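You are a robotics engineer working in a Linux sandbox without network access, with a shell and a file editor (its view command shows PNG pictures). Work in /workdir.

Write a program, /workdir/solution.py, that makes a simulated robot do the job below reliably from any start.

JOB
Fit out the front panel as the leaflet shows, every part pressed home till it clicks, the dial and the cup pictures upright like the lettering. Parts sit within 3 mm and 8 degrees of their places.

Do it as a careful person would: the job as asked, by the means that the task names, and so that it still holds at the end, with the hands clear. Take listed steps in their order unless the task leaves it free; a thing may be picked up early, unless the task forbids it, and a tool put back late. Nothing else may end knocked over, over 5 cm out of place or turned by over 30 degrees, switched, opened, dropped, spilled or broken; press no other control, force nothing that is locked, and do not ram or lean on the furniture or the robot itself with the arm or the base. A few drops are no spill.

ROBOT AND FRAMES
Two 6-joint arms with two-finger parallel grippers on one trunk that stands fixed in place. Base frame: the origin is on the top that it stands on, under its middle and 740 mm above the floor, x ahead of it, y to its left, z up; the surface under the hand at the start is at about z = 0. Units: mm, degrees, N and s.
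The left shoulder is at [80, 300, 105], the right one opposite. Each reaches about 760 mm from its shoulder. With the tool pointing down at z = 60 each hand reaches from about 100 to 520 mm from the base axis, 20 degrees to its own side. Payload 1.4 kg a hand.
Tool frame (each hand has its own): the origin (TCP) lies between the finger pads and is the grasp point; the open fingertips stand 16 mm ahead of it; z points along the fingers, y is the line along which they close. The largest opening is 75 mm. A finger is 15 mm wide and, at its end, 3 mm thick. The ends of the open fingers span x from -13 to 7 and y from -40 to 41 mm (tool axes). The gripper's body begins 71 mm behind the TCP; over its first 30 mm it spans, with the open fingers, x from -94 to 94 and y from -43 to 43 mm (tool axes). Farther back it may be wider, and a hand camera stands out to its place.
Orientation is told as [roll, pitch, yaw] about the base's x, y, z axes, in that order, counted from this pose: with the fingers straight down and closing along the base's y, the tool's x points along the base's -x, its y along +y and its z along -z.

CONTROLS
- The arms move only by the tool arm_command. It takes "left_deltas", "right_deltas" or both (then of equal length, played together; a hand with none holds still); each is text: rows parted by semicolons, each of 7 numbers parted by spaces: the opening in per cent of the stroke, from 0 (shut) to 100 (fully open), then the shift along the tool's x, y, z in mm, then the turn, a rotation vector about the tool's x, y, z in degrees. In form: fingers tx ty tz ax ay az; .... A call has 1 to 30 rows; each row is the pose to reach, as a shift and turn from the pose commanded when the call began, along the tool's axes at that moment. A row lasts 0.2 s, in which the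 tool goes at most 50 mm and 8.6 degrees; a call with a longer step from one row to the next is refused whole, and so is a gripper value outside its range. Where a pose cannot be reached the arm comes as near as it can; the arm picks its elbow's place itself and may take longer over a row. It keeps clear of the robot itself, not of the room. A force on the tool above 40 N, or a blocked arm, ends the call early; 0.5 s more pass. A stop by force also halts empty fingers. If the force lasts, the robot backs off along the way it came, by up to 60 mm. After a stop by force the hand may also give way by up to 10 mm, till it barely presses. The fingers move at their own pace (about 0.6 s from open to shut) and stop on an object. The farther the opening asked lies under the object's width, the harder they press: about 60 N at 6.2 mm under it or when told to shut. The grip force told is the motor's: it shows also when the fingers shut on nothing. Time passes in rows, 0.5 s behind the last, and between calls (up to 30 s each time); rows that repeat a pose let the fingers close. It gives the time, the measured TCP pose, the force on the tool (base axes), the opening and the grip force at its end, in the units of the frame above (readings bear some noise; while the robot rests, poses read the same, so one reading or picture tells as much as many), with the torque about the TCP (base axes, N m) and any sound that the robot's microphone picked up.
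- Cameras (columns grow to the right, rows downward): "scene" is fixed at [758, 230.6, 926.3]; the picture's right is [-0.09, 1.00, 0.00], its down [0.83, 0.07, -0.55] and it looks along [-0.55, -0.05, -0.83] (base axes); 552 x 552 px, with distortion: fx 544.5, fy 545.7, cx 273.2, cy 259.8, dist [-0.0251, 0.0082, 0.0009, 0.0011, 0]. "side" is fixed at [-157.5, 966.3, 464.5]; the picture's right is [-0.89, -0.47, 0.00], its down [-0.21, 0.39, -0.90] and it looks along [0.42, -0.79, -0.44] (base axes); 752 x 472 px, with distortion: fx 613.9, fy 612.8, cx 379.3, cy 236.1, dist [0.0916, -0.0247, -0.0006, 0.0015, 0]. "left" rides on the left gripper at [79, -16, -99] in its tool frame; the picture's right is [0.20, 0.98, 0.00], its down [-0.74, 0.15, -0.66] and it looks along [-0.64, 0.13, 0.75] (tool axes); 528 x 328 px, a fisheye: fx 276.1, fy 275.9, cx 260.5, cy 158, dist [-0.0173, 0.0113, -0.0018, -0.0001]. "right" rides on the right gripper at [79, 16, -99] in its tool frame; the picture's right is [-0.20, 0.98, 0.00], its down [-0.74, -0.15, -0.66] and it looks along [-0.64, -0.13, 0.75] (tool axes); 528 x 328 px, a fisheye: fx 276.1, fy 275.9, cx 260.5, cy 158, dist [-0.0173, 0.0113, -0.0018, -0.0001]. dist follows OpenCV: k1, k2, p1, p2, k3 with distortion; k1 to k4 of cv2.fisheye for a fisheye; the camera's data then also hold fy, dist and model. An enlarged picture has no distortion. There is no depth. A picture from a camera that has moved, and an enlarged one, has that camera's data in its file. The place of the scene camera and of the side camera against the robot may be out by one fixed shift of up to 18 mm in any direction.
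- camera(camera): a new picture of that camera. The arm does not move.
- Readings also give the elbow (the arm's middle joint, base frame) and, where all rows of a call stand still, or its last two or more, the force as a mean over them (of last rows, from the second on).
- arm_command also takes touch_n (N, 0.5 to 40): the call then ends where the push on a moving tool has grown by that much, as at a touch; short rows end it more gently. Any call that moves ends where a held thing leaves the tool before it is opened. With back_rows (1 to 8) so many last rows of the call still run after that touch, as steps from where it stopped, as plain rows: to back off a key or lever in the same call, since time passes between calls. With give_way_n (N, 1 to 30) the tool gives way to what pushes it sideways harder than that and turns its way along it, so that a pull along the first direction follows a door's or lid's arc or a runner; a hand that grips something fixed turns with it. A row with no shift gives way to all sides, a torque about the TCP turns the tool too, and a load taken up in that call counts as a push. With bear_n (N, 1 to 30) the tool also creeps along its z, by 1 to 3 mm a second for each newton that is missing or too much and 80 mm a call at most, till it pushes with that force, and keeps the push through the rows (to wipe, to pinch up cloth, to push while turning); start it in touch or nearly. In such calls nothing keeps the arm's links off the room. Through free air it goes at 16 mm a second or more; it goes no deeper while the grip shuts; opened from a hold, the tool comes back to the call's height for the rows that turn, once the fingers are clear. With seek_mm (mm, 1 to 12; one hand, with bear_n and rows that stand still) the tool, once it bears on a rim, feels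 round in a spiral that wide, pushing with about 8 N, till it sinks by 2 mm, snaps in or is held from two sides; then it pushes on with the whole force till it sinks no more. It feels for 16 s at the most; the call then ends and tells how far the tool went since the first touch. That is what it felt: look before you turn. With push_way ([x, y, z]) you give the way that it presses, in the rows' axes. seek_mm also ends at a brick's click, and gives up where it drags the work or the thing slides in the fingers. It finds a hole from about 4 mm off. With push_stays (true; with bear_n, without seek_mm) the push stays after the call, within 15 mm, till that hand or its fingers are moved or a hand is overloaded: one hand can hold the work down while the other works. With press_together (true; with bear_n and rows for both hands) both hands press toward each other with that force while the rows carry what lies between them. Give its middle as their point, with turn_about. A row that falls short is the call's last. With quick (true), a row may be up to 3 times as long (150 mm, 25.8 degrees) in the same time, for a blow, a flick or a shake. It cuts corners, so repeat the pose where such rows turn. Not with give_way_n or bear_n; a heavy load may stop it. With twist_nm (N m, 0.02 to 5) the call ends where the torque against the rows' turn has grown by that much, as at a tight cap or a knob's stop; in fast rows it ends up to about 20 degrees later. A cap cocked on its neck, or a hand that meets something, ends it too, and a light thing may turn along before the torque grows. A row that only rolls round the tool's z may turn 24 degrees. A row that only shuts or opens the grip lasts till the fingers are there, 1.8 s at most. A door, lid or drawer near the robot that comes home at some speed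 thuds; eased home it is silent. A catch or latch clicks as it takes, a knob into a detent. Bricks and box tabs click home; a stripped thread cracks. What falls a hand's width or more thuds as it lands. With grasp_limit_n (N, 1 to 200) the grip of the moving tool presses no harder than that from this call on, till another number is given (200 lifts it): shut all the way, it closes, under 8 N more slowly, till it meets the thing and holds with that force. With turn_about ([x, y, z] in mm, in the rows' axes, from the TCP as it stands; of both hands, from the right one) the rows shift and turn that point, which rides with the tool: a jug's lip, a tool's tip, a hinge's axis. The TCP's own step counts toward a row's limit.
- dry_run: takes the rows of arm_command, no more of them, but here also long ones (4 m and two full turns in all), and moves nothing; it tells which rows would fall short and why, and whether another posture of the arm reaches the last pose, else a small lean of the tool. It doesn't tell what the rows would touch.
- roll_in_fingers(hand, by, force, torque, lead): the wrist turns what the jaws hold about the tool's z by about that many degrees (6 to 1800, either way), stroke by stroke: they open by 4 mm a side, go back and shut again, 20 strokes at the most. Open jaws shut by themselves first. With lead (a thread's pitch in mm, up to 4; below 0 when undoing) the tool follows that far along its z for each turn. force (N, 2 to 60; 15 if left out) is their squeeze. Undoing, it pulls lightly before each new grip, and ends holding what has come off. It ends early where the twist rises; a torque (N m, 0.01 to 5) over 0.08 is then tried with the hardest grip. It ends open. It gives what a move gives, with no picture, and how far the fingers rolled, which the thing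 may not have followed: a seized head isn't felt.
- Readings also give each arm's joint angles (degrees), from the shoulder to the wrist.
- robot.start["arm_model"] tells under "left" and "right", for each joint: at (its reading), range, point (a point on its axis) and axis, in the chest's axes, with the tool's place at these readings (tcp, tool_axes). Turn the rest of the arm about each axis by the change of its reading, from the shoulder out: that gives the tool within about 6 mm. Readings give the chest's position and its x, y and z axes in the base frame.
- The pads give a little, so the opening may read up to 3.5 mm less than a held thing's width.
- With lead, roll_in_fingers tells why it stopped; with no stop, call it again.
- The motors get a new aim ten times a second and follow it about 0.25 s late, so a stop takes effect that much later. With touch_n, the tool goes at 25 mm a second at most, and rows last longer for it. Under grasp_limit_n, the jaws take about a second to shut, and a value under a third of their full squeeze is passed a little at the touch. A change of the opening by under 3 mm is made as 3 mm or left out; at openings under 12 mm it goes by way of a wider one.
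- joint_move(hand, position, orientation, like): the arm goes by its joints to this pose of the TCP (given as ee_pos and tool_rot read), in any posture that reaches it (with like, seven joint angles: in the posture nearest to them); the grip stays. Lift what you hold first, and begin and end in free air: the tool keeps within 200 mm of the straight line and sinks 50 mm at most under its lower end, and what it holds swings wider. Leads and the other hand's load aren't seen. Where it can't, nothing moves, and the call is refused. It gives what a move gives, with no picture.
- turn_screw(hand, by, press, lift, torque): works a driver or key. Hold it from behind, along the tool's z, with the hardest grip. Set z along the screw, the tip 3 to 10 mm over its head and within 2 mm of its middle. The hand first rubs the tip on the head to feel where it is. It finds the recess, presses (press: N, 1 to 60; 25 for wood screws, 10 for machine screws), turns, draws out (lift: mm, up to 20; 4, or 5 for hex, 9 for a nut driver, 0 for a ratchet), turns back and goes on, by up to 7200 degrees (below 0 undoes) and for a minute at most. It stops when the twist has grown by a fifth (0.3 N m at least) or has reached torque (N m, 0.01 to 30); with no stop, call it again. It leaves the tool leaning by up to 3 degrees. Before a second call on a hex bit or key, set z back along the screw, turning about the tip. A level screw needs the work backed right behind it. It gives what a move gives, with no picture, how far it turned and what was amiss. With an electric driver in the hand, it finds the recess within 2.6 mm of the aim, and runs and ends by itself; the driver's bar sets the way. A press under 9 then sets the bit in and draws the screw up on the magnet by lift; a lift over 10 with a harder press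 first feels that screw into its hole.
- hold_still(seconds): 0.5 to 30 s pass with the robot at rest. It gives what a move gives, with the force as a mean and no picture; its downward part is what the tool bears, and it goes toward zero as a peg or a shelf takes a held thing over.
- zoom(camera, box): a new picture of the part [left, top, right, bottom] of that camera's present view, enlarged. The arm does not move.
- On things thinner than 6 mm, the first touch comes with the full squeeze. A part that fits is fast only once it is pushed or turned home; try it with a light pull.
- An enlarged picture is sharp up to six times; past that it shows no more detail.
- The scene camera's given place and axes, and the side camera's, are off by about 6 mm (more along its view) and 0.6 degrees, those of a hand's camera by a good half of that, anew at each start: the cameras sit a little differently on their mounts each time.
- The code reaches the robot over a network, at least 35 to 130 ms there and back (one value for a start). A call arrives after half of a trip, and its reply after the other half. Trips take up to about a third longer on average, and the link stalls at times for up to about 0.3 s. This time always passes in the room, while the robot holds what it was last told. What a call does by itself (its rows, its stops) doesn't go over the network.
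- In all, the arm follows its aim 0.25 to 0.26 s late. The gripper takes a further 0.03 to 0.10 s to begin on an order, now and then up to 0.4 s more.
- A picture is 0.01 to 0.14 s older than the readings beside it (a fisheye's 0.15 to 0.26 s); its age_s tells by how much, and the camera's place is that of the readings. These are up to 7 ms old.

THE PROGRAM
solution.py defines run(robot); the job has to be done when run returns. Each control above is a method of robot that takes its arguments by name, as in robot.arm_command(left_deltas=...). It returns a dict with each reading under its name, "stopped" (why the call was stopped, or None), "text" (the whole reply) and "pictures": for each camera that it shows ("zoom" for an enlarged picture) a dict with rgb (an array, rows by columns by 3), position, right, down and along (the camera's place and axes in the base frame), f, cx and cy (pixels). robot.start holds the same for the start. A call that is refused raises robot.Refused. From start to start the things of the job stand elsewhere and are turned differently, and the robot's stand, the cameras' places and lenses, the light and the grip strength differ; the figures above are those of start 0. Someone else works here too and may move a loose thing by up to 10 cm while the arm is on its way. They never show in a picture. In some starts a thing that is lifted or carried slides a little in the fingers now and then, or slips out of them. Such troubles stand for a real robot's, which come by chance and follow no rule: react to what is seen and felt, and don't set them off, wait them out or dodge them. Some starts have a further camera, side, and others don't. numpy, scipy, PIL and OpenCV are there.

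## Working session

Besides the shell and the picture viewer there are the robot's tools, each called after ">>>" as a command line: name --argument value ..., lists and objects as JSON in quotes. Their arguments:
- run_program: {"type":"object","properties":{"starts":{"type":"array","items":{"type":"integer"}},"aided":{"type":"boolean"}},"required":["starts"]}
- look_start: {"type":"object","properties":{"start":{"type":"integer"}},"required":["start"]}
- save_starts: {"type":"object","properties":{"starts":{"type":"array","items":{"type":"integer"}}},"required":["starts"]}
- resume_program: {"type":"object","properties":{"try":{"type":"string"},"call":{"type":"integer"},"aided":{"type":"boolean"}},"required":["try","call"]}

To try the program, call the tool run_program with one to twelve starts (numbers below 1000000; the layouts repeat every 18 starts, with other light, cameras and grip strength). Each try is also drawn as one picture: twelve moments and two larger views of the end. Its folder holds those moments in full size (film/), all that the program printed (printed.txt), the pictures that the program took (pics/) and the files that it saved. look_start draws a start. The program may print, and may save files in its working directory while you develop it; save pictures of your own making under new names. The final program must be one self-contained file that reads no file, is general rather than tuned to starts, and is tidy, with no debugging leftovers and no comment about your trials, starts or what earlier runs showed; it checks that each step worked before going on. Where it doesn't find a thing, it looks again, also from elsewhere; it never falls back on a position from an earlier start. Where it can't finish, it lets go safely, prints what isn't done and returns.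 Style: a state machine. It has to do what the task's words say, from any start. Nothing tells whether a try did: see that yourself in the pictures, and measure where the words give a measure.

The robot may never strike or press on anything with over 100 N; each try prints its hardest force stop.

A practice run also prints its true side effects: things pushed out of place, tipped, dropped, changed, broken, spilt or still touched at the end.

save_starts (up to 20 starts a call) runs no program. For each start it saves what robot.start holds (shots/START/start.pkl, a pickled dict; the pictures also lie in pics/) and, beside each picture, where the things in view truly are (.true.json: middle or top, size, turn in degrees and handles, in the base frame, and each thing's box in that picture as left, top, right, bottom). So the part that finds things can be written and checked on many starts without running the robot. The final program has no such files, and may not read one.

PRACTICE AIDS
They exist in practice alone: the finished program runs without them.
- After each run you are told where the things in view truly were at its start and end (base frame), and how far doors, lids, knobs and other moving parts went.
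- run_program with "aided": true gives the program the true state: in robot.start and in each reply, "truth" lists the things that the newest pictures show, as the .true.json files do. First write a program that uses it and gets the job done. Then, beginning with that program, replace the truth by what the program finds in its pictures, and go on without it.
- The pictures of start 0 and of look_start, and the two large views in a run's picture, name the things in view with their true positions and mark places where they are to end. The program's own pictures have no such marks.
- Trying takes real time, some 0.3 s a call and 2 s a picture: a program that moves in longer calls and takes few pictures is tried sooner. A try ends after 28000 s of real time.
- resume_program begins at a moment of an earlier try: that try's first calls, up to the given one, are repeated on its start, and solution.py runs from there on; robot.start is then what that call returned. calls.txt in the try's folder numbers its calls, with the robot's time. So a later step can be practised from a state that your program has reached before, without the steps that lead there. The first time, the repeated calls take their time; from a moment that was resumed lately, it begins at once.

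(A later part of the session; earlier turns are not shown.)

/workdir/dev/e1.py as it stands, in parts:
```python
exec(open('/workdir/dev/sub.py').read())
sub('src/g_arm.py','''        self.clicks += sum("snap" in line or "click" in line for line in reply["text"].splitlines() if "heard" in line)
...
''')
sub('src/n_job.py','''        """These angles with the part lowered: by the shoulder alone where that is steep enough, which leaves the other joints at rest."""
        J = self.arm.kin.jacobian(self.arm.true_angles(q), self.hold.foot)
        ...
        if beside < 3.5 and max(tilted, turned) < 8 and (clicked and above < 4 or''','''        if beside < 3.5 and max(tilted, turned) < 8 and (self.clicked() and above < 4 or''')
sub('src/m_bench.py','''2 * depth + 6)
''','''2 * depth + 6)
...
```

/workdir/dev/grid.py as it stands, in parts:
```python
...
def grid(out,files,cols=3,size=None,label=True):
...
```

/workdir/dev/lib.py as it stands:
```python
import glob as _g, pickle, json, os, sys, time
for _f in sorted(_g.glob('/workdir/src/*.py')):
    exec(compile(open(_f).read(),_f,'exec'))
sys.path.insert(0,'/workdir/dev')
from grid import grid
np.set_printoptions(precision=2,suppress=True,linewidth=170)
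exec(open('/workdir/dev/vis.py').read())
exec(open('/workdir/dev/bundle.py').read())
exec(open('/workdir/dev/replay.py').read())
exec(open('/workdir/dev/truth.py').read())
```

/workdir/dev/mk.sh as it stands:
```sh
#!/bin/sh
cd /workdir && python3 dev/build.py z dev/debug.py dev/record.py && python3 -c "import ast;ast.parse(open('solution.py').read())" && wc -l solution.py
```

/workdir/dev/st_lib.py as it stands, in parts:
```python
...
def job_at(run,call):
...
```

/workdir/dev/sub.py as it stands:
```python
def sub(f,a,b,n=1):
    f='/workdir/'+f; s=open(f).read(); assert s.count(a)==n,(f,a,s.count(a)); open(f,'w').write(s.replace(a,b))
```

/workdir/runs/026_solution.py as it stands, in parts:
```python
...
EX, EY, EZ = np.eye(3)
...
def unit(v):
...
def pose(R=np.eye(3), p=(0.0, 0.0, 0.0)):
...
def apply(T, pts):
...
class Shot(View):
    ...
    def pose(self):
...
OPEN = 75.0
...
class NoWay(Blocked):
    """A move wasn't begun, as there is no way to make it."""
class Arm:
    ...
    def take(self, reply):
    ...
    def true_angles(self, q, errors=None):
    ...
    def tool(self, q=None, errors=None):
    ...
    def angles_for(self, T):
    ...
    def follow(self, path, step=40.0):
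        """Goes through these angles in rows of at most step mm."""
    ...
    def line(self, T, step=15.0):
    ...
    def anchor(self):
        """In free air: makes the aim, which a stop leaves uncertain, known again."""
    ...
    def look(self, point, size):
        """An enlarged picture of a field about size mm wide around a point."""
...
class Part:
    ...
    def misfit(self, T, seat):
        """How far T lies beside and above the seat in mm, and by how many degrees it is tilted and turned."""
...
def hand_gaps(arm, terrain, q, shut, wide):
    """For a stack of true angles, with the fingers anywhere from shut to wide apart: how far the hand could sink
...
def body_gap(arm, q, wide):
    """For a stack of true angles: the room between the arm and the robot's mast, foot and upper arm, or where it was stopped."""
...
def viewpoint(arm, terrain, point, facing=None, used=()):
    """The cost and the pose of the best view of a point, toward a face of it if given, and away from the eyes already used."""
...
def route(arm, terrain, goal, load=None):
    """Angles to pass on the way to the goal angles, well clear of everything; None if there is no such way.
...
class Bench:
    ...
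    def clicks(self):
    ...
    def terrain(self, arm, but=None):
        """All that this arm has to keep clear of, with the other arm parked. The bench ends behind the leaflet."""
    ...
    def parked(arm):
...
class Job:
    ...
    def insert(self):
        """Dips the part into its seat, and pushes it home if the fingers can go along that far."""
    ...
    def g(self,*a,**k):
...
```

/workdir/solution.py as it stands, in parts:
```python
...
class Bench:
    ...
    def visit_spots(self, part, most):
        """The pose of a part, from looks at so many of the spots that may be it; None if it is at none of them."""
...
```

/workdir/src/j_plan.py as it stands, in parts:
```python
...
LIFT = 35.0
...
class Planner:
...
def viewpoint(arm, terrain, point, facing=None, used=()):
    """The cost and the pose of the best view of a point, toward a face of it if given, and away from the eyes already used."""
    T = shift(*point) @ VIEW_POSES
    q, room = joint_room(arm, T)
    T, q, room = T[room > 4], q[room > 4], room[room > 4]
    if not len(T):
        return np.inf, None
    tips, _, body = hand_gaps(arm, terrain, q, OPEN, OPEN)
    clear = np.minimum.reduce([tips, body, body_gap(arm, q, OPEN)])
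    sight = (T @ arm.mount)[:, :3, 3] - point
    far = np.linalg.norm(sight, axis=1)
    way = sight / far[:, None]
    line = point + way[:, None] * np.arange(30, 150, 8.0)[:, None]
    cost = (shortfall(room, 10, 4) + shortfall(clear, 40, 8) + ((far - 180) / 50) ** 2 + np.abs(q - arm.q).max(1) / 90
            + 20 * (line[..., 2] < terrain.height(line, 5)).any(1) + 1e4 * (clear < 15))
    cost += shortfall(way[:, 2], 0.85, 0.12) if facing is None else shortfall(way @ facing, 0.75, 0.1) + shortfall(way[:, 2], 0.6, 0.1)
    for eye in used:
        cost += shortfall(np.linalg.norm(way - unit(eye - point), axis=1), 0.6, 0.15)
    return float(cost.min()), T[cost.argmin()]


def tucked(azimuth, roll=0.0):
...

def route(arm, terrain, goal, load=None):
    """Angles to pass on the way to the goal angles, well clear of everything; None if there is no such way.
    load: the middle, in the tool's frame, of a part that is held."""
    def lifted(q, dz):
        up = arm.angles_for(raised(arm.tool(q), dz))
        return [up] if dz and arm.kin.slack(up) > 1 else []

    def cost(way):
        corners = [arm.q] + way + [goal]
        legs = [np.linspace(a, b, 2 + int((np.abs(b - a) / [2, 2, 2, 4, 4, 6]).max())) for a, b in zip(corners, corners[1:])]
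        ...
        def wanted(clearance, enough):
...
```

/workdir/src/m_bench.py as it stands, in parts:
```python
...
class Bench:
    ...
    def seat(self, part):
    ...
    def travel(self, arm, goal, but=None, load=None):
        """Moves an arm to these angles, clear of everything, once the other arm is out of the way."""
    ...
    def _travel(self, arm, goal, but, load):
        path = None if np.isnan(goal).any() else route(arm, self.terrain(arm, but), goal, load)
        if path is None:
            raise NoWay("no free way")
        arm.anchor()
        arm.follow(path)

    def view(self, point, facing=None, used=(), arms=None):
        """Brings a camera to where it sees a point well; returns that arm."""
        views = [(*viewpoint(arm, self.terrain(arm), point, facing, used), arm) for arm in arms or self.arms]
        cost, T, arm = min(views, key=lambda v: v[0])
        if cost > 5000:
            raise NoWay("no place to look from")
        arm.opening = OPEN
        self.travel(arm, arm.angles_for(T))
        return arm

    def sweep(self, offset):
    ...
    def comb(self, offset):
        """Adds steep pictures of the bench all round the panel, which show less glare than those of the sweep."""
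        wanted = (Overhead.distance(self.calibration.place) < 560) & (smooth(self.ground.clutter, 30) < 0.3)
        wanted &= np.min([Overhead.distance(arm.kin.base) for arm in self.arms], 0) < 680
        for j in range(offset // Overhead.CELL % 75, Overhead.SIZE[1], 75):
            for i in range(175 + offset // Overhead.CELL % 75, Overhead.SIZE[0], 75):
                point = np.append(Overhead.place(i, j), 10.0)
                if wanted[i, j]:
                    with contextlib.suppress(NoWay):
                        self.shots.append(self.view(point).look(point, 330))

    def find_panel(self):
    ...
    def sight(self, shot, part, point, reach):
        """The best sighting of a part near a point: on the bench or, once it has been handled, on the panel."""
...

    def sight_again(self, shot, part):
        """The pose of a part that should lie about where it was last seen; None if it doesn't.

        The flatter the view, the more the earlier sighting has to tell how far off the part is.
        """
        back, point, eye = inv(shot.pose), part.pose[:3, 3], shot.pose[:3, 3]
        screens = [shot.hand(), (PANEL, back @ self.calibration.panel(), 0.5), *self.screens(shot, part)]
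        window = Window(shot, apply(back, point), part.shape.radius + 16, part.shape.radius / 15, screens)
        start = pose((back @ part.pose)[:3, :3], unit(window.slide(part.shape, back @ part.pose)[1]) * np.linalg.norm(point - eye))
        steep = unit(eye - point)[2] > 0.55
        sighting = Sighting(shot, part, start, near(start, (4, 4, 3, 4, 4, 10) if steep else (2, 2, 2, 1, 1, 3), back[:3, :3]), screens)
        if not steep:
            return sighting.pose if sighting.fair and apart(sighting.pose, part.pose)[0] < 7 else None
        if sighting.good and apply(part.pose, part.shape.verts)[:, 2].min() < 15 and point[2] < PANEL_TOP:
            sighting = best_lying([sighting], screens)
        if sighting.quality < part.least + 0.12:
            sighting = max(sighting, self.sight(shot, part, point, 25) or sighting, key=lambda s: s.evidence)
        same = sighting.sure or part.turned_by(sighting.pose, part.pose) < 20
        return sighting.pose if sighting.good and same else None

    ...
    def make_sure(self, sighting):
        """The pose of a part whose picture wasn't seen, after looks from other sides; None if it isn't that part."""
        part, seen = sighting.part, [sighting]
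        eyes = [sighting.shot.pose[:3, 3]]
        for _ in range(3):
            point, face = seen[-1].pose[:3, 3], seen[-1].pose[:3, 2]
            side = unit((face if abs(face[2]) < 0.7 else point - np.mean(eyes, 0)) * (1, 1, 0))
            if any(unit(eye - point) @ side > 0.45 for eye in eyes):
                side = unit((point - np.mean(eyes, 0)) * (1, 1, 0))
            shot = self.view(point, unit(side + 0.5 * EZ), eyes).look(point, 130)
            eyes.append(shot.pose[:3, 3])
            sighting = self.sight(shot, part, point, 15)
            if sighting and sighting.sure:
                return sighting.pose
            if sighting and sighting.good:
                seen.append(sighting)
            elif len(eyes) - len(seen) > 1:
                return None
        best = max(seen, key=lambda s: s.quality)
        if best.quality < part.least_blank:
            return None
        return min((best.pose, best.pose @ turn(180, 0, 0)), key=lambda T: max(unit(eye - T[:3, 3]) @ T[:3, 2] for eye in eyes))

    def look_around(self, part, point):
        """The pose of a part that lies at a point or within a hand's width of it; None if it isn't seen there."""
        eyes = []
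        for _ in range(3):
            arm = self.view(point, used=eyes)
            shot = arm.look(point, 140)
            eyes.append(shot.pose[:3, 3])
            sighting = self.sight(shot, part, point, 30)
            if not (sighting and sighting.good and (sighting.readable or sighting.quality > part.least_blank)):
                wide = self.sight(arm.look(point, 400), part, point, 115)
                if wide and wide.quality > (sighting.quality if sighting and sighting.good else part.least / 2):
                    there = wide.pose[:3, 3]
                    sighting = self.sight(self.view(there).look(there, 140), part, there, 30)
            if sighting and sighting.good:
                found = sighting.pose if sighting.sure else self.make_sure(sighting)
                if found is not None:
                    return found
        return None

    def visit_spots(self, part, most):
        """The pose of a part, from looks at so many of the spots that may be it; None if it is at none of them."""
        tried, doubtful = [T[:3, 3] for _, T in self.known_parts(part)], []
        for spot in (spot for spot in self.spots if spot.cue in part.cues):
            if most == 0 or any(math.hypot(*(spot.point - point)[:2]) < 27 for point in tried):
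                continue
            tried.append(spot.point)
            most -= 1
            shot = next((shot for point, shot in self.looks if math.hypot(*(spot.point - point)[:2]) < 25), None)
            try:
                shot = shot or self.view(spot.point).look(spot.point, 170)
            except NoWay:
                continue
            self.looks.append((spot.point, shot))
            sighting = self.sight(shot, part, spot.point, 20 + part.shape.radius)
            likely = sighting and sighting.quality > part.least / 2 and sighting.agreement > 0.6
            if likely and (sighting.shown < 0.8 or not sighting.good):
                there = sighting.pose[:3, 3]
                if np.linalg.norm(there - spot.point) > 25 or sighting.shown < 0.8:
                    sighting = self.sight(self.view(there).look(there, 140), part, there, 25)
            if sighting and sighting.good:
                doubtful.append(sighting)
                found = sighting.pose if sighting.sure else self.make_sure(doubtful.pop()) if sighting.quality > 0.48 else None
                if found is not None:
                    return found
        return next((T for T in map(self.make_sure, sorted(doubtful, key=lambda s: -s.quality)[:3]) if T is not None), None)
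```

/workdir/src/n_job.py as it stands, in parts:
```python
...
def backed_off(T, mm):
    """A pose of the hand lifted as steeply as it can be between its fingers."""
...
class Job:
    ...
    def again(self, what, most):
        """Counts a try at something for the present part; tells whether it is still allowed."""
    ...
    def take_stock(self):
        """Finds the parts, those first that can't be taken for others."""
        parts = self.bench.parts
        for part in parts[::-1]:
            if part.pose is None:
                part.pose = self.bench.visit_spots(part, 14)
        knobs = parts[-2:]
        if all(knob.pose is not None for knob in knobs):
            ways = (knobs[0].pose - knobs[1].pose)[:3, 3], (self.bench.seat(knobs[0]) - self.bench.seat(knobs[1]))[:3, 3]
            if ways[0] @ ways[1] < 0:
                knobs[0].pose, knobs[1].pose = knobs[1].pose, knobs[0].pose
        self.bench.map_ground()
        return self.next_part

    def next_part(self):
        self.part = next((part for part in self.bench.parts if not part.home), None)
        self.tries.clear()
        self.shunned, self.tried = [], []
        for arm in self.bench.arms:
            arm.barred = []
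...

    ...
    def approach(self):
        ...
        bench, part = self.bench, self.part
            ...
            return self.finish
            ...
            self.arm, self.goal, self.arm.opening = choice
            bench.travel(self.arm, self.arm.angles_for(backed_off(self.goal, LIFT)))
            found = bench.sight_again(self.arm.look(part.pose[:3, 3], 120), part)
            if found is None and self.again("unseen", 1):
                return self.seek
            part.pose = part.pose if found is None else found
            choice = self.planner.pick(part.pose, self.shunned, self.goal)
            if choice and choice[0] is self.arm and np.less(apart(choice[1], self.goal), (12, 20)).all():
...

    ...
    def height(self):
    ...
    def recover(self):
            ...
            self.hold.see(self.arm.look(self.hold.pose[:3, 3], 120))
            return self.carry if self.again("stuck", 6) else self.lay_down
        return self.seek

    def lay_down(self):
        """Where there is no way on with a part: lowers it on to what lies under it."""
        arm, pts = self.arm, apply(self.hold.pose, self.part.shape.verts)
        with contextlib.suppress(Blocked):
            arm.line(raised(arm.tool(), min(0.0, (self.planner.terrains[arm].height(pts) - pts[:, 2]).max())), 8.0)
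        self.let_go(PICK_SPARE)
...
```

View /workdir/pics/g.png

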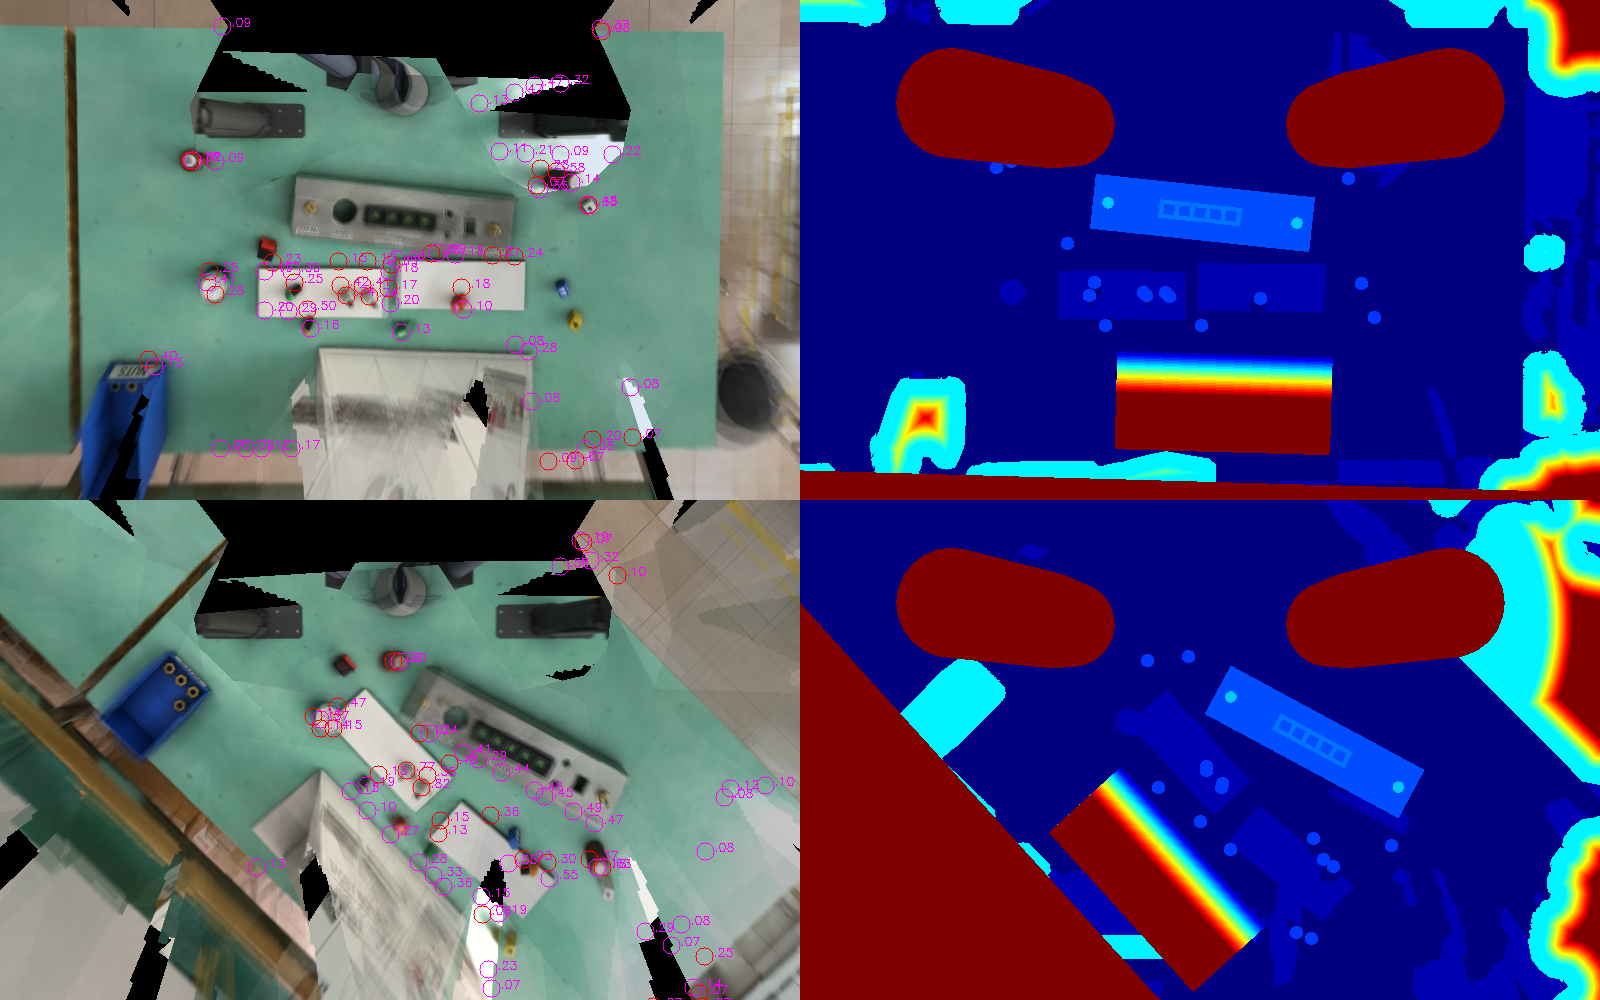

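```bash
cd /workdir && cut -c1-150 runs/026_start66/debug.txt | head -34; cat > /tmp/a.py <<'EOF'
exec(open('/workdir/dev/st_lib.py').read())
for run_,call in(('026_start66',73),('026_start61',74)):
    J=job_at(run_,call); b=J.bench; r=J.robot
    for n,k,x in r.log[-3:]:
        if n!='zoom' and 'refused' not in x:
            for a in b.arms: a.take(x)
    print(run_,[ (a.q.round(0)) for a in b.arms],[a.tool()[:3,3].round() for a in b.arms])
    print([(s.cue,s.point[:2].astype(int).tolist(),round(s.strength,2)) for s in b.spots if s.cue in('white','dark')][:26])
EOF
python3 /tmp/a.py
```

```text
0 == survey   t 0.00
56   panel True [246.    5.6  84.1]
73 == take_stock   t 101.20
76   sight water knob [176. 296.  14.] s0.85 a0.89 q0.64 sh0.8 [232.9 295.   13.6] up [ 0. -0.  1.] v1
78   sight water knob [232.9 295.   13.6] s0.93 a0.87 q0.70 sh1.0 [233.5 294.1  12.8] up [0. 0. 1.] v2
78   sight steam knob [176. 296.  14.] None
81   sight steam knob [ 142. -378.   14.] s0.90 a0.97 q0.77 sh1.0 [ 139.2 -415.8   15.1] up [-0.  0.  1.] v3
83   sight rocker [ 306. -266.   14.] s0.94 a0.98 q0.78 sh1.0 [ 315.3 -267.8   12.5] up [1.  0.  0.1] v4
85   sight green lens [470.   2.  14.] s0.22 a0.62 q0.11 sh1.0 [470.3   2.3  12.8] up [0.9 0.  0.5] v5
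87   sight green lens [ 410. -222.   14.] s0.89 a0.97 q0.68 sh1.0 [ 399.1 -214.    16. ] up [ 1.  -0.1  0.2] v6
87   sight orange lens [ 136. -388.   14.] None
89   sight orange lens [ 478. -190.   14.] s0.76 a0.96 q0.57 sh1.0 [ 466.5 -183.7   11.6] up [ 1.  -0.1 -0.3] v7
91   sight gauge [412. -62.  26.] s0.17 a0.74 q0.11 sh0.8 [355.6 -77.7  29. ] up [-0.3 -0.4  0.9] v8
93   sight gauge [ 410. -108.   26.] s0.25 a0.94 q0.21 sh1.0 [401.8 -84.7  36.7] up [-0.2 -0.7  0.7] v9
93   sight gauge [162. 312.  26.] s0.03 a0.00 q0.00 sh0.3 [140.  373.1  29.8] up [1.  0.  0.2] v10
95   sight gauge [ 438. -186.   26.] s0.42 a0.96 q0.35 sh0.7 [ 411.8 -128.1   34.7] up [-0.6  0.   0.8] v11
97   sight gauge [ 411.8 -128.1   34.7] s0.20 a0.96 q0.18 sh1.0 [ 405.  -127.5   35.8] up [-0.1 -0.7  0.7] v12
99   sight gauge [  4. 228.  14.] s0.10 a0.88 q0.08 sh1.0 [ 63.6 214.6  25.8] up [1.  0.  0.2] v13
101   sight gauge [-10. 268.  14.] s0.05 a0.59 q0.03 sh1.0 [ -1.7 354.5  25.8] up [1.  0.1 0.2] v14
105   sight gauge [228. 376.  14.] s0.07 a0.03 q0.00 sh0.6 [230.2 323.1  29.9] up [1.  0.  0.2] v15
108   sight gauge [ 384. -386.   14.] s0.92 a0.97 q0.82 sh1.0 [ 377.9 -367.4   16.9] up [0. 0. 1.] v16
111   sight red cap [416. 120.  14.] s0.86 a0.95 q0.64 sh1.0 [421.4 115.5  16.2] up [-0.  0.  1.] v17
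113   sight blue cap [386. 322.  14.] s0.70 a0.80 q0.48 sh1.0 [401.3 323.6   8.2] up [0. 0. 1.] v18
113   sight green cap [470.   2.  14.] s0.70 a0.93 q0.55 sh1.0 [480.6   0.5   7.9] up [ 0. -0.  1.] v19
115   sight yellow cap [454. 348.  14.] s0.69 a0.96 q0.54 sh1.0 [467.3 348.5   8. ] up [ 0. -0.  1.] v20
115   sight white cap [412. -62.  26.] s0.41 a0.92 q0.30 sh1.0 [431.9 -57.8  16.5] up [ 0.  0. -1.] v21
115   sight white cap [ 410. -108.   26.] s0.17 a0.92 q0.13 sh1.0 [405.5 -82.1  19.7] up [ 0.  -0.4  0.9] v22
115   sight white cap [162. 312.  26.] s0.00 a0.06 q0.00 sh0.2 [143.7 359.2  13.9] up [-0. -1.  0.] v23
115   sight white cap [ 438. -186.   26.] s0.23 a1.00 q0.18 sh1.0 [ 440.7 -199.8   16.5] up [ 0.  0. -1.] v24
115   sight white cap [  4. 228.  14.] s0.07 a0.14 q0.01 sh0.6 [ 60.5 187.5  16.9] up [ 0.5 -0.   0.9] v25
115   sight white cap [-10. 268.  14.] s0.29 a0.72 q0.16 sh1.0 [ 13.2 343.3   9.9] up [0. 1. 0.] v26
115 !! NoWay no place to look from
115 == recover   t 215.10
115 == take_stock   t 215.10
026_start66 [array([100., -14.,  92.,  92.,  -0.,  -1.]), array([-100.,  -14.,   92.,   92.,   -0.,    0.])] [array([ 18., 512., 171.]), array([  22., -484.,  170.])]
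[('dark', [384, -212], 1.25), ('dark', [412, -62], 0.74), ('dark', [410, -108], 0.74), ('dark', [162, 312], 0.58), ('white', [140, -416], 0.52), ('dark', [438, -186], 0.5), ('white', [4, 228], 0.47), ('white', [-10, 268], 0.47), ('white', [228, 376], 0.45), ('dark', [390, -120], 0.42), ('white', [384, -386], 0.41), ('dark', [390, -76], 0.41), ('dark', [538, -504], 0.4), ('dark', [230, 376], 0.38), ('dark', [326, 62], 0.38), ('white', [-124, 400], 0.37), ('white', [198, 278], 0.35), ('white', [-14, 320], 0.32), ('white', [362, -218], 0.3), ('white', [442, -224], 0.29), ('white', [522, 256], 0.28), ('dark', [408, -370], 0.28), ('dark', [156, 280], 0.28), ('dark', [362, -382], 0.25), ('dark', [332, 228], 0.24), ('dark', [344, -256], 0.23)]
026_start61 [array([100., -15.,  91.,  92.,   1.,  -0.]), array([-100.,  -14.,   92.,   92.,   -0.,    0.])] [array([ 34., 492., 175.]), array([  37., -484.,  167.])]
[('dark', [538, 246], 0.93), ('dark', [394, 42], 0.82), ('dark', [360, 12], 0.77), ('dark', [554, 404], 0.63), ('white', [-48, 320], 0.58), ('white', [258, -160], 0.57), ('white', [546, 216], 0.55), ('white', [576, 298], 0.55), ('white', [442, 346], 0.49), ('white', [466, 388], 0.47), ('dark', [232, -126], 0.47), ('white', [400, 268], 0.46), ('white', [412, 288], 0.45), ('white', [364, 202], 0.44), ('white', [324, 126], 0.41), ('dark', [538, 378], 0.37), ('white', [592, 86], 0.36), ('dark', [450, 180], 0.36), ('dark', [370, 54], 0.35), ('white', [570, 66], 0.33), ('white', [-60, 380], 0.32), ('white', [142, -2], 0.31), ('dark', [142, -14], 0.3), ('dark', [544, 294], 0.3), ('white', [338, 156], 0.29), ('white', [682, 490], 0.29)]
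```

```bash
cd /workdir && cat > /tmp/a.py <<'EOF'
import sys
exec(open('/workdir/dev/st_lib.py').read())
sys.path.insert(0,'/workdir/dev'); from grid import grid
J=job_at('026_start66',73); b=J.bench
grid('/workdir/pics/g.png',[s.rgb[:,:,::-1].copy() for s in b.shots],6,260)
print([(s.q.round().astype(int).tolist()) for s in b.shots[:12]])
EOF
python3 /tmp/a.py
```

```text
[[105, -12, 88, 99, 0, 0], [70, -12, 87, 99, 0, 0], [35, -12, 88, 99, 1, 0], [0, -12, 88, 99, 0, 0], [-35, -12, 88, 99, 0, 1], [-70, -13, 89, 99, 1, 0], [-63, -11, 79, 92, 0, -1], [-33, -10, 78, 92, 0, -1], [-2, -9, 77, 92, 0, 0], [28, -10, 79, 91, 0, 0], [58, -10, 78, 92, 0, 0], [88, -10, 78, 92, 0, 0]]
```

View /workdir/pics/g.png

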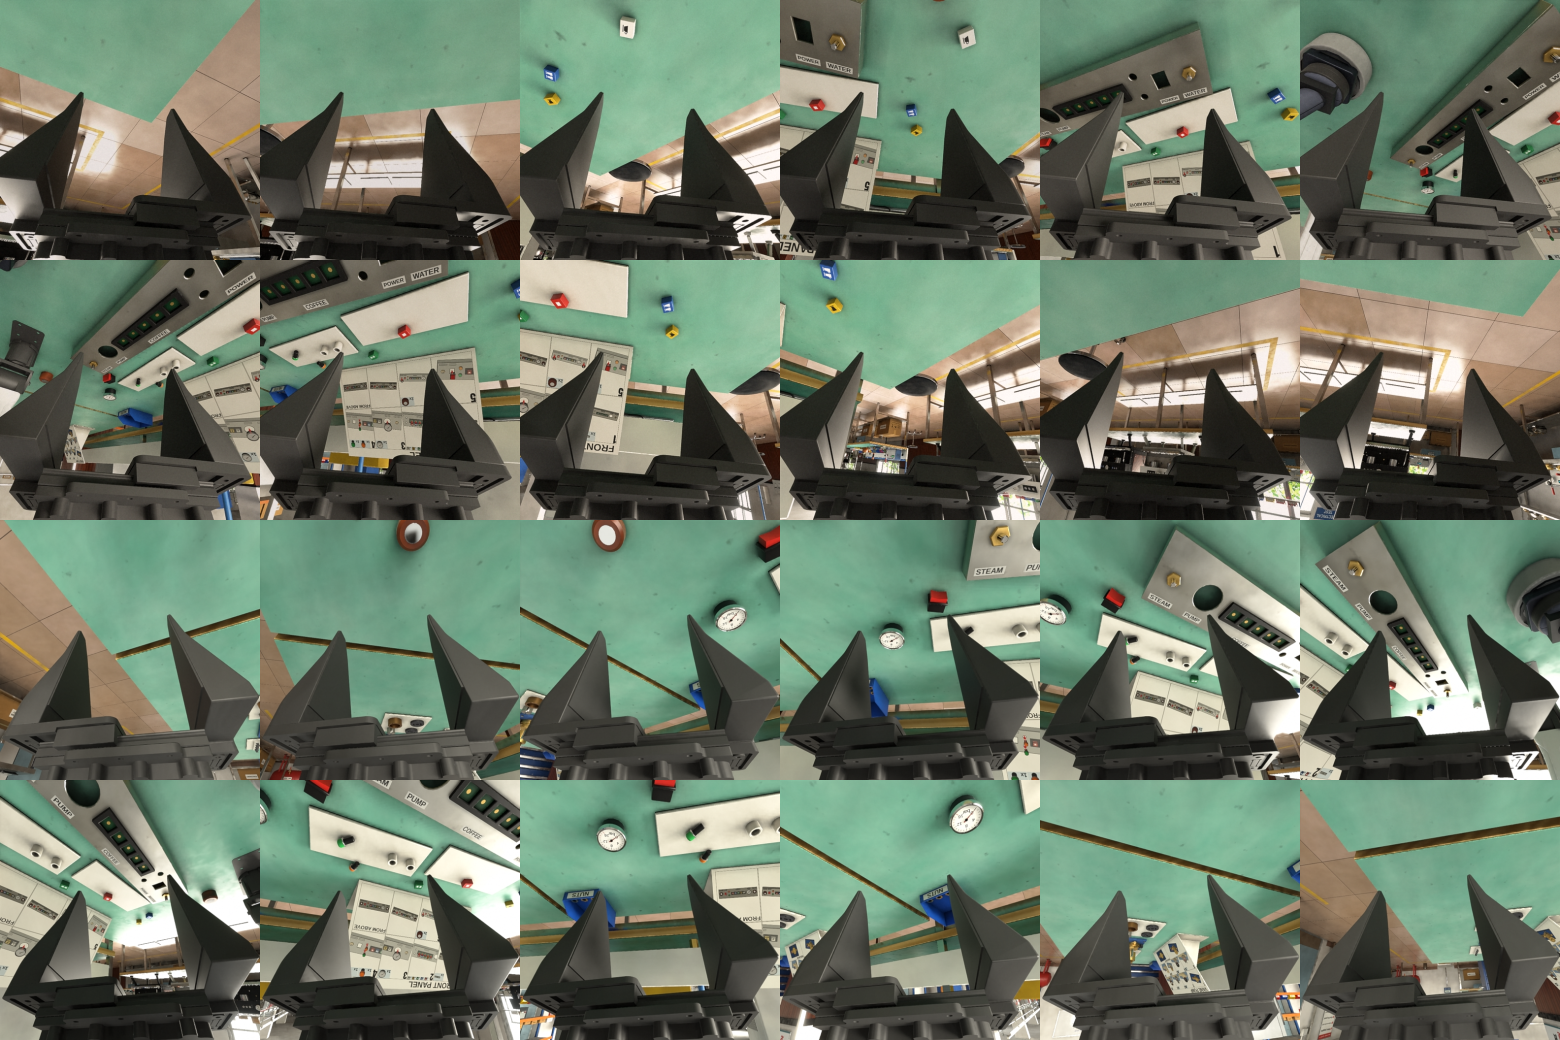

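```bash
cd /workdir && tail -12 runs/026_start61/debug.txt | cut -c1-150; tail -8 runs/026_start66/debug.txt | cut -c1-150;  OMP_NUM_THREADS=1 python3 dev/state.py 026_start61 153:recover; cat > /tmp/a.py <<'EOF'
exec(open('/workdir/dev/st_lib.py').read())
np.set_printoptions(precision=0,suppress=True,linewidth=170)
J=job_at('026_start61',153); b=J.bench; r=J.robot
for a in b.arms:
    t=b.terrain(a); q=a.true_angles(a.q)[None]
    print(a.hand,a.q,a.tool()[:3,3],'gaps',hand_gaps(a,t,q,75,75),body_gap(a,q,75))
    p=route(a,t,b.parked(a)); print(' to park',p)
pt=np.array([619.9,68.5,17.1])
for a in b.arms:
    c,T=viewpoint(a,b.terrain(a),pt); print(a.hand,c,None if T is None else (T[:3,3],a.angles_for(T),route(a,b.terrain(a),a.angles_for(T))))
for n,k,x in r.log[143:]:
    if n!='zoom': print(n,list(k)[0],np.array(x['left_joint angles']),np.array(x['right_joint angles']),x['stopped'])
EOF
python3 /tmp/a.py
```

```text
153   sight white cap [546. 216.  14.] s0.36 a0.99 q0.26 sh1.0 [541.8 233.6  16.5] up [-0.  0. -1.] v296
153   sight white cap [576. 298.  14.] s0.47 a1.00 q0.37 sh1.0 [590.  294.2   8.5] up [-0. -0. -1.] v297
153   sight white cap [442. 346.  14.] s0.00 a0.00 q0.00 sh0.0 [419.5 346.5  13.9] up [ 0.  1. -0.] v298
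153   sight white cap [466. 388.  14.] s0.00 a0.00 q0.00 sh0.0 [440.  390.7  15.9] up [0.  0.5 0.9] v299
153   sight white cap [400. 268.  14.] s0.00 a0.00 q0.00 sh0.0 [388.4 292.5  16.3] up [-0.5 -0.   0.9] v300
153   sight white cap [364. 202.  14.] s0.00 a0.00 q0.00 sh0.0 [361.9 241.8  16.4] up [-0.5 -0.   0.9] v301
153   sight white cap [324. 126.  14.] s0.00 a0.00 q0.00 sh0.0 [307.6 138.   13.9] up [0. 1. 0.] v302
153   sight white cap [592.  86.  14.] s0.30 a0.98 q0.24 sh1.0 [619.9  68.5  17.1] up [ 0. -1.  0.] v303
153 !! NoWay no free way
153 == recover   t 331.60
153 == finish   t 331.60
155 == report   t 371.40
115   sight white cap [162. 312.  26.] s0.00 a0.06 q0.00 sh0.2 [143.7 359.2  13.9] up [-0. -1.  0.] v167
115   sight white cap [ 438. -186.   26.] s0.23 a1.00 q0.18 sh1.0 [ 440.7 -199.8   16.5] up [ 0.  0. -1.] v168
115   sight white cap [  4. 228.  14.] s0.07 a0.14 q0.01 sh0.6 [ 60.5 187.5  16.9] up [ 0.5 -0.   0.9] v169
115   sight white cap [-10. 268.  14.] s0.29 a0.72 q0.16 sh1.0 [ 13.2 343.3   9.9] up [0. 1. 0.] v170
115 !! NoWay no place to look from
115 == recover   t 215.10
115 == finish   t 215.10
116 == report   t 249.20
saved (153, 'recover')
left [-153.    0.  109.   96.   15.  -28.] [-76. 299.  99.] gaps (array([75.]), array([75.]), array([93.])) [35.]
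 to park [array([-125.,  -19.,  106.,   97.,   26.,    8.]), array([ 35., -31.,  99.,  88.,  12., -41.]), array([100., -13.,  85.,  98.,   0.,  -0.]), array([100., -14.,  92.,  92.,   0.,   0.])]
right [-100.  -14.   91.   92.   -0.    0.] [  37. -488.  169.] gaps (array([152.]), array([152.]), array([225.])) [56.]
 to park [array([-100.,  -14.,   92.,   92.,    0.,    0.])]
left 14.262256683491884 (array([521.,  42., 127.]), array([-37.,  36.,  49.,  61., -34., -41.]), None)
right 14.433640846903483 (array([531.,  17., 127.]), array([35., 33., 55., 43.,  4.,  6.]), [array([-100.,  -14.,   92.,   92.,    0.,    6.]), array([ 35., -14.,  92.,  92.,   0.,   6.]), array([35., 33., 55., 43.,  4.,  6.])])
arm_command left_deltas [ 2. 52.  0. 43. 79. 91. -9.] [-100.  -14.    0.  106.   78.   90.    0.] None
arm_command left_deltas [  12.   53.    0.   43.   78.  104. -109.] [-100.  -14.    0.  106.   78.   90.    0.] None
arm_command left_deltas [  8.  53.   0.  41.  72. 118.  64.] [-100.  -14.    0.  106.   78.   90.    0.] None
arm_command left_deltas [66. -4.  0. 84. 80. 72. 46.] [-100.  -14.    0.  106.   78.   90.    0.] None
arm_command left_deltas [164.   5.   0. 125.  76.  75.  24.] [-100.  -14.    0.  106.   78.   90.    0.] None
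arm_command left_deltas [153.   0.   0. 122.  82.  75.  28.] [-100.  -14.    0.  106.   78.   90.    0.] None
arm_command left_deltas [ 27. -27.   0. 116.  78.  73.  22.] [-100.  -14.    0.  106.   78.   90.    0.] None
arm_command left_deltas [-100.  -15.    0.  105.   79.   89.    0.] [-100.  -14.    0.  106.   78.   90.    0.] None
```

```bash
cd /workdir && cat > /tmp/e.py <<'EOF'
exec(open('/workdir/dev/sub.py').read())
sub('src/j_plan.py','''def route(arm, terrain, goal, load=None):
    """Angles to pass on the way to the goal angles,''','''def route(arm, terrain, start, goal, load):
    """Angles to pass on the way from the start to the goal angles,''')
s=open('/workdir/src/j_plan.py').read(); i=s.index('def route('); s=s[:i]+s[i:].replace('arm.q','start'); open('/workdir/src/j_plan.py','w').write(s)
sub('src/j_plan.py','''            + 20 * (line[..., 2] < terrain.height(line, 5)).any(1) + 1e4 * (clear < 15))''',
'''            + 20 * (line[..., 2] < terrain.height(line, 5)).any(1) + 1e4 * ((clear < 15) | (q[:, 0] * arm.side < -110)))''')
sub('src/m_bench.py','''        path = None if np.isnan(goal).any() else route(arm, self.terrain(arm, but), goal, load)
        if path is None:
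            raise NoWay("no free way")
        arm.anchor()
        arm.follow(path)
''','''        terrain = self.terrain(arm, but)
        for hubs in () if np.isnan(goal).any() else ([], [tucked(0)], [tucked(50 * arm.side)]):
            legs = [route(arm, terrain, a, b, load) for a, b in zip([arm.q, *hubs], [*hubs, goal])]
            if all(legs):
                arm.anchor()
                arm.follow(sum(legs, []))
                return
        raise NoWay("no free way")
''')
sub('src/m_bench.py','''        cost, T, arm = min(views, key=lambda v: v[0])
        if cost > 5000:
            raise NoWay("no place to look from")
        arm.opening = OPEN
        self.travel(arm, arm.angles_for(T))
        return arm
''','''        for _, T, arm in sorted((v for v in views if v[0] < 5000), key=lambda v: v[0]):
            with contextlib.suppress(NoWay):
                arm.opening = OPEN
                self.travel(arm, arm.angles_for(T))
                return arm
        raise NoWay("no place to look from")

    def peek(self, point, size, facing=None, used=()):
        """A picture of a field about size mm wide around a point; None if no camera gets there."""
        try:
            return self.view(point, facing, used).look(point, size)
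        except NoWay:
            return None
''')
sub('src/m_bench.py','''                if wanted[i, j]:
                    with contextlib.suppress(NoWay):
                        self.shots.append(self.view(point).look(point, 330))
''','''                shot = wanted[i, j] and self.peek(point, 330)
                if shot:
                    self.shots.append(shot)
''')
sub('src/m_bench.py','''    def sight_again(self, shot, part):''','''    def sight_closer(self, sighting):
        """The same from a picture that has the part in its middle, if there can be one."""
        point = sighting.pose[:3, 3]
        shot = self.peek(point, 140)
        return self.sight(shot, sighting.part, point, 28) if shot else sighting

    def sight_again(self, shot, part):''')
sub('src/m_bench.py','''            shot = self.view(point, unit(side + 0.5 * EZ), eyes).look(point, 130)
''','''            shot = self.peek(point, 130, unit(side + 0.5 * EZ), eyes)
            if shot is None:
                break
''')
sub('src/m_bench.py','''            arm = self.view(point, used=eyes)
            shot = arm.look(point, 140)
''','''            shot = self.peek(point, 140, used=eyes)
            if shot is None:
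                break
''')
sub('src/m_bench.py','''self.sight(arm.look(point, 400), part, point, 115)''','''self.sight(shot.arm.look(point, 400), part, point, 115)''')
sub('src/m_bench.py','''                    there = wide.pose[:3, 3]
                    sighting = self.sight(self.view(there).look(there, 140), part, there, 30)
''','''                    sighting = self.sight_closer(wide)
''')
sub('src/m_bench.py','''< 25), None)
            try:
                shot = shot or self.view(spot.point).look(spot.point, 170)
            except NoWay:
                continue
''','''< 25), None)
            shot = shot or self.peek(spot.point, 170)
            if shot is None:
                continue
''')
sub('src/m_bench.py','''            if likely and (sighting.shown < 0.8 or not sighting.good):
                there = sighting.pose[:3, 3]
                if np.linalg.norm(there - spot.point) > 25 or sighting.shown < 0.8:
                    sighting = self.sight(self.view(there).look(there, 140), part, there, 25)
''','''            if likely and (sighting.shown < 0.8 or not sighting.good and np.linalg.norm(sighting.pose[:3, 3] - spot.point) > 25):
                sighting = self.sight_closer(sighting)
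''')
sub('src/n_job.py','''            bench.travel(self.arm, self.arm.angles_for(backed_off(self.goal, LIFT)))
''','''            try:
                bench.travel(self.arm, self.arm.angles_for(backed_off(self.goal, LIFT)))
            except NoWay:
                self.shunned.append((self.arm, self.goal))
                return self.approach
''')
sub('src/n_job.py','''            return self.carry if self.again("stuck", 6) else self.lay_down
        return self.seek
''','''            return self.carry if self.again("stuck", 6) else self.lay_down
        at_seat = self.part.pose is not None and self.part.misfit(self.part.pose, bench.seat(self.part))[0] < 8
        return self.check if at_seat and self.again("recheck", 4) else self.seek
''')
sub('src/n_job.py','''        arm, pts = self.arm, apply(self.hold.pose, self.part.shape.verts)
''','''        arm, pts = self.arm, apply(self.hold.pose, self.part.shape.verts)
        self.shunned.append((arm, self.picked))
''')
EOF
python3 /tmp/e.py; sed -n '/^def route/,$p' src/j_plan.py; grep -n "route(" dev/*.py | cut -c1-100
```

```text
def route(arm, terrain, start, goal, load):
    """Angles to pass on the way from the start to the goal angles, well clear of everything; None if there is no such way.
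    load: the middle, in the tool's frame, of a part that is held."""
    def lifted(q, dz):
        up = arm.angles_for(raised(arm.tool(q), dz))
        return [up] if dz and arm.kin.slack(up) > 1 else []

    def cost(way):
        corners = [start] + way + [goal]
        legs = [np.linspace(a, b, 2 + int((np.abs(b - a) / [2, 2, 2, 4, 4, 6]).max())) for a, b in zip(corners, corners[1:])]
        q = np.vstack(legs) + bent
        T, wide = arm.real.fk(q), max(arm.width, arm.opening)
        _, walls, body = hand_gaps(arm, terrain, q, arm.width, wide)
        gaps = [walls, body, body_gap(arm, q, wide), terrain.ball_gap(apply_each(T, (0, 0, 5)), 10) + 5]
        gap = np.min(gaps + ([] if load is None else [terrain.ball_gap(apply_each(T, load), 20)]), 0)
        travel = np.concatenate([[0], np.cumsum(np.linalg.norm(np.diff(T[:, :3, 3], axis=0), axis=1))])

        def wanted(clearance, enough):
            return np.minimum(enough, np.minimum(clearance[0] + 0.3 * travel, clearance[-1] + 0.3 * (travel[-1] - travel)))
        if (gap < np.minimum(wanted(gap, 22) - 12, 6)).any():
            return np.inf
        tight, low = shortfall(gap, wanted(gap, 22), 3).max(), shortfall(T[:, 2, 3], wanted(T[:, 2, 3], 80), 12).max()
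        return len(q) / 10 + travel[-1] / 150 + tight + low
    middle = (start + goal) / 2
    bent = arm.true_angles(middle) - middle
    ways = [lifted(start, a) + lifted(goal, b) for a, b in ((0, 0), (30, 0), (0, 30), (30, 30), (60, 30), (30, 60), (70, 70))]
    ways += [lifted(start, a) + via + lifted(goal, a) for a in (0, 35) for via in (
        [tucked(middle[0], middle[5])],
        [tucked(start[0], start[5]), tucked(goal[0], goal[5])],
        [tucked(start[0], goal[5]), tucked(goal[0], goal[5])],
        [tucked(start[0], start[5]), tucked(goal[0], start[5]), tucked(goal[0], goal[5])])]
    best, chance = min(((cost(way), way) for way in ways), key=lambda x: x[0]), np.random.default_rng(0)
    for k in range(400):
        if best[0] < 25 + k / 4:
            break
        vias = [start + (goal - start) * share * chance.uniform(0.5, 1.3, 6)
                + chance.normal([0, -12, 0, 0, 0, 0], [20, 10, 18, 18, 15, 15]) for share in ((0.5,), (0.15, 0.85))[k % 2]]
        if all(arm.kin.slack(via) > 3 for via in vias):
            way = lifted(start, chance.choice([0, 25])) + vias + lifted(goal, chance.choice([0, 25]))
            best = min(best, (cost(way), way), key=lambda x: x[0])
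    return best[1] + [goal] if np.isfinite(best[0]) else None
dev/ev_plan.py:20:            if route(a,b.terrain(a),q) is None: txt+='!route'
dev/ev_plan.py:24:            if route(a,b.terrain(a,part),q,inv(G)[:3,3]) is None: txt+='!route'
```

```bash
cd /workdir && python3 - <<'EOF'
exec(open('/workdir/dev/sub.py').read())
sub('src/n_job.py','''        self.shunned, self.tried = [], []
        for arm''','''        self.shunned, self.tried, self.clicks = [], [], self.bench.clicks()
        for arm''')
sub('dev/ev_plan.py','route(a,b.terrain(a),q)','route(a,b.terrain(a),a.q,q,None)')
sub('dev/ev_plan.py','route(a,b.terrain(a,part),q,','route(a,b.terrain(a,part),a.q,q,')
import glob,re
for d in sorted(glob.glob('runs/02[1-6]_start*')):
    L=open(d+'/debug.txt').read().split('\n'); 
    k=next((i for i,l in enumerate(L) if '== approach' in l),len(L))
    ts=next(l.split()[0] for l in L if '== take_stock' in l)
    print(d[5:].replace('_start',':'),'L%d'%(int(d.split('start')[1])%18),'ts',ts,'w',sum('sight white' in l for l in L[:k]),'g',sum('sight gauge' in l for l in L[:k]),'calls',L[k].split()[0] if k<len(L) else '-',end=' | ')
EOF
```

```text
021:20 L2 ts 74 w 3 g 7 calls 109 | 021:22 L4 ts 74 w 15 g 8 calls 139 | 021:24 L6 ts 73 w 0 g 0 calls - | 021:25 L7 ts 74 w 12 g 3 calls 129 | 021:26 L8 ts 74 w 4 g 9 calls - | Traceback (most recent call last):
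  File "<stdin>", line 11, in <module>
StopIteration
```

```bash
cd /workdir && python3 - <<'EOF'
import glob,re
for d in sorted(glob.glob('runs/02[2-6]_start*')):
    L=open(d+'/debug.txt').read().split('\n'); 
    k=next((i for i,l in enumerate(L) if '== approach' in l),len(L))
    ts=next((l.split()[0] for l in L if '== take_stock' in l),'-')
    print(d[5:].replace('_start',':'),'L%d'%(int(d.split('start')[1])%18),ts,'w%d'%sum('sight white' in l for l in L[:k]),'g%d'%sum('sight gauge' in l for l in L[:k]),L[k].split()[0] if k<len(L) else '-',end=' | ')
EOF
du -sh cache runs; df -h /workdir | tail -1
```

```text
022:24 L6 73 w11 g6 118 | 022:25 L7 74 w30 g3 345 | 022:26 L8 74 w4 g11 123 | 022:28 L10 73 w9 g3 118 | 022:30 L12 73 w4 g6 114 | 022:33 L15 74 w6 g1 108 | 023:34 L16 74 w6 g10 122 | 023:35 L17 73 w8 g11 126 | 023:43 L7 74 w14 g4 124 | 023:44 L8 74 w4 g12 125 | 023:48 L12 73 w6 g5 110 | 023:51 L15 74 w10 g1 113 | 024:38 L2 74 w3 g5 111 | 024:40 L4 74 w6 g8 117 | 024:42 L6 73 w2 g11 115 | 024:45 L9 73 w6 g8 143 | 024:46 L10 73 w11 g3 122 | 024:51 L15 74 w8 g1 107 | 025:46 L10 73 w8 g3 116 | 025:47 L11 73 w5 g6 110 | 025:49 L13 74 w5 g1 107 | 025:50 L14 74 w6 g1 107 | 025:52 L16 73 w8 g9 119 | 025:53 L17 73 w6 g8 116 | 026:54 L0 73 w4 g1 105 | 026:61 L7 74 w287 g4 - | 026:62 L8 74 w3 g14 123 | 026:63 L9 73 w5 g9 128 | 026:64 L10 73 w12 g4 122 | 026:66 L12 73 w150 g9 - | 1.5G	cache
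4.7G	runs
/dev/vda        252G  7.9G   74G  10% /
```

```bash
cd /workdir && python3 - <<'EOF'
exec(open('/workdir/dev/sub.py').read())
sub('src/n_job.py','visit_spots(part, 14)','visit_spots(part, 18)')
EOF
dev/mk.sh && cp solution.py runs/027_solution.py
```

```text
2638 solution.py
```

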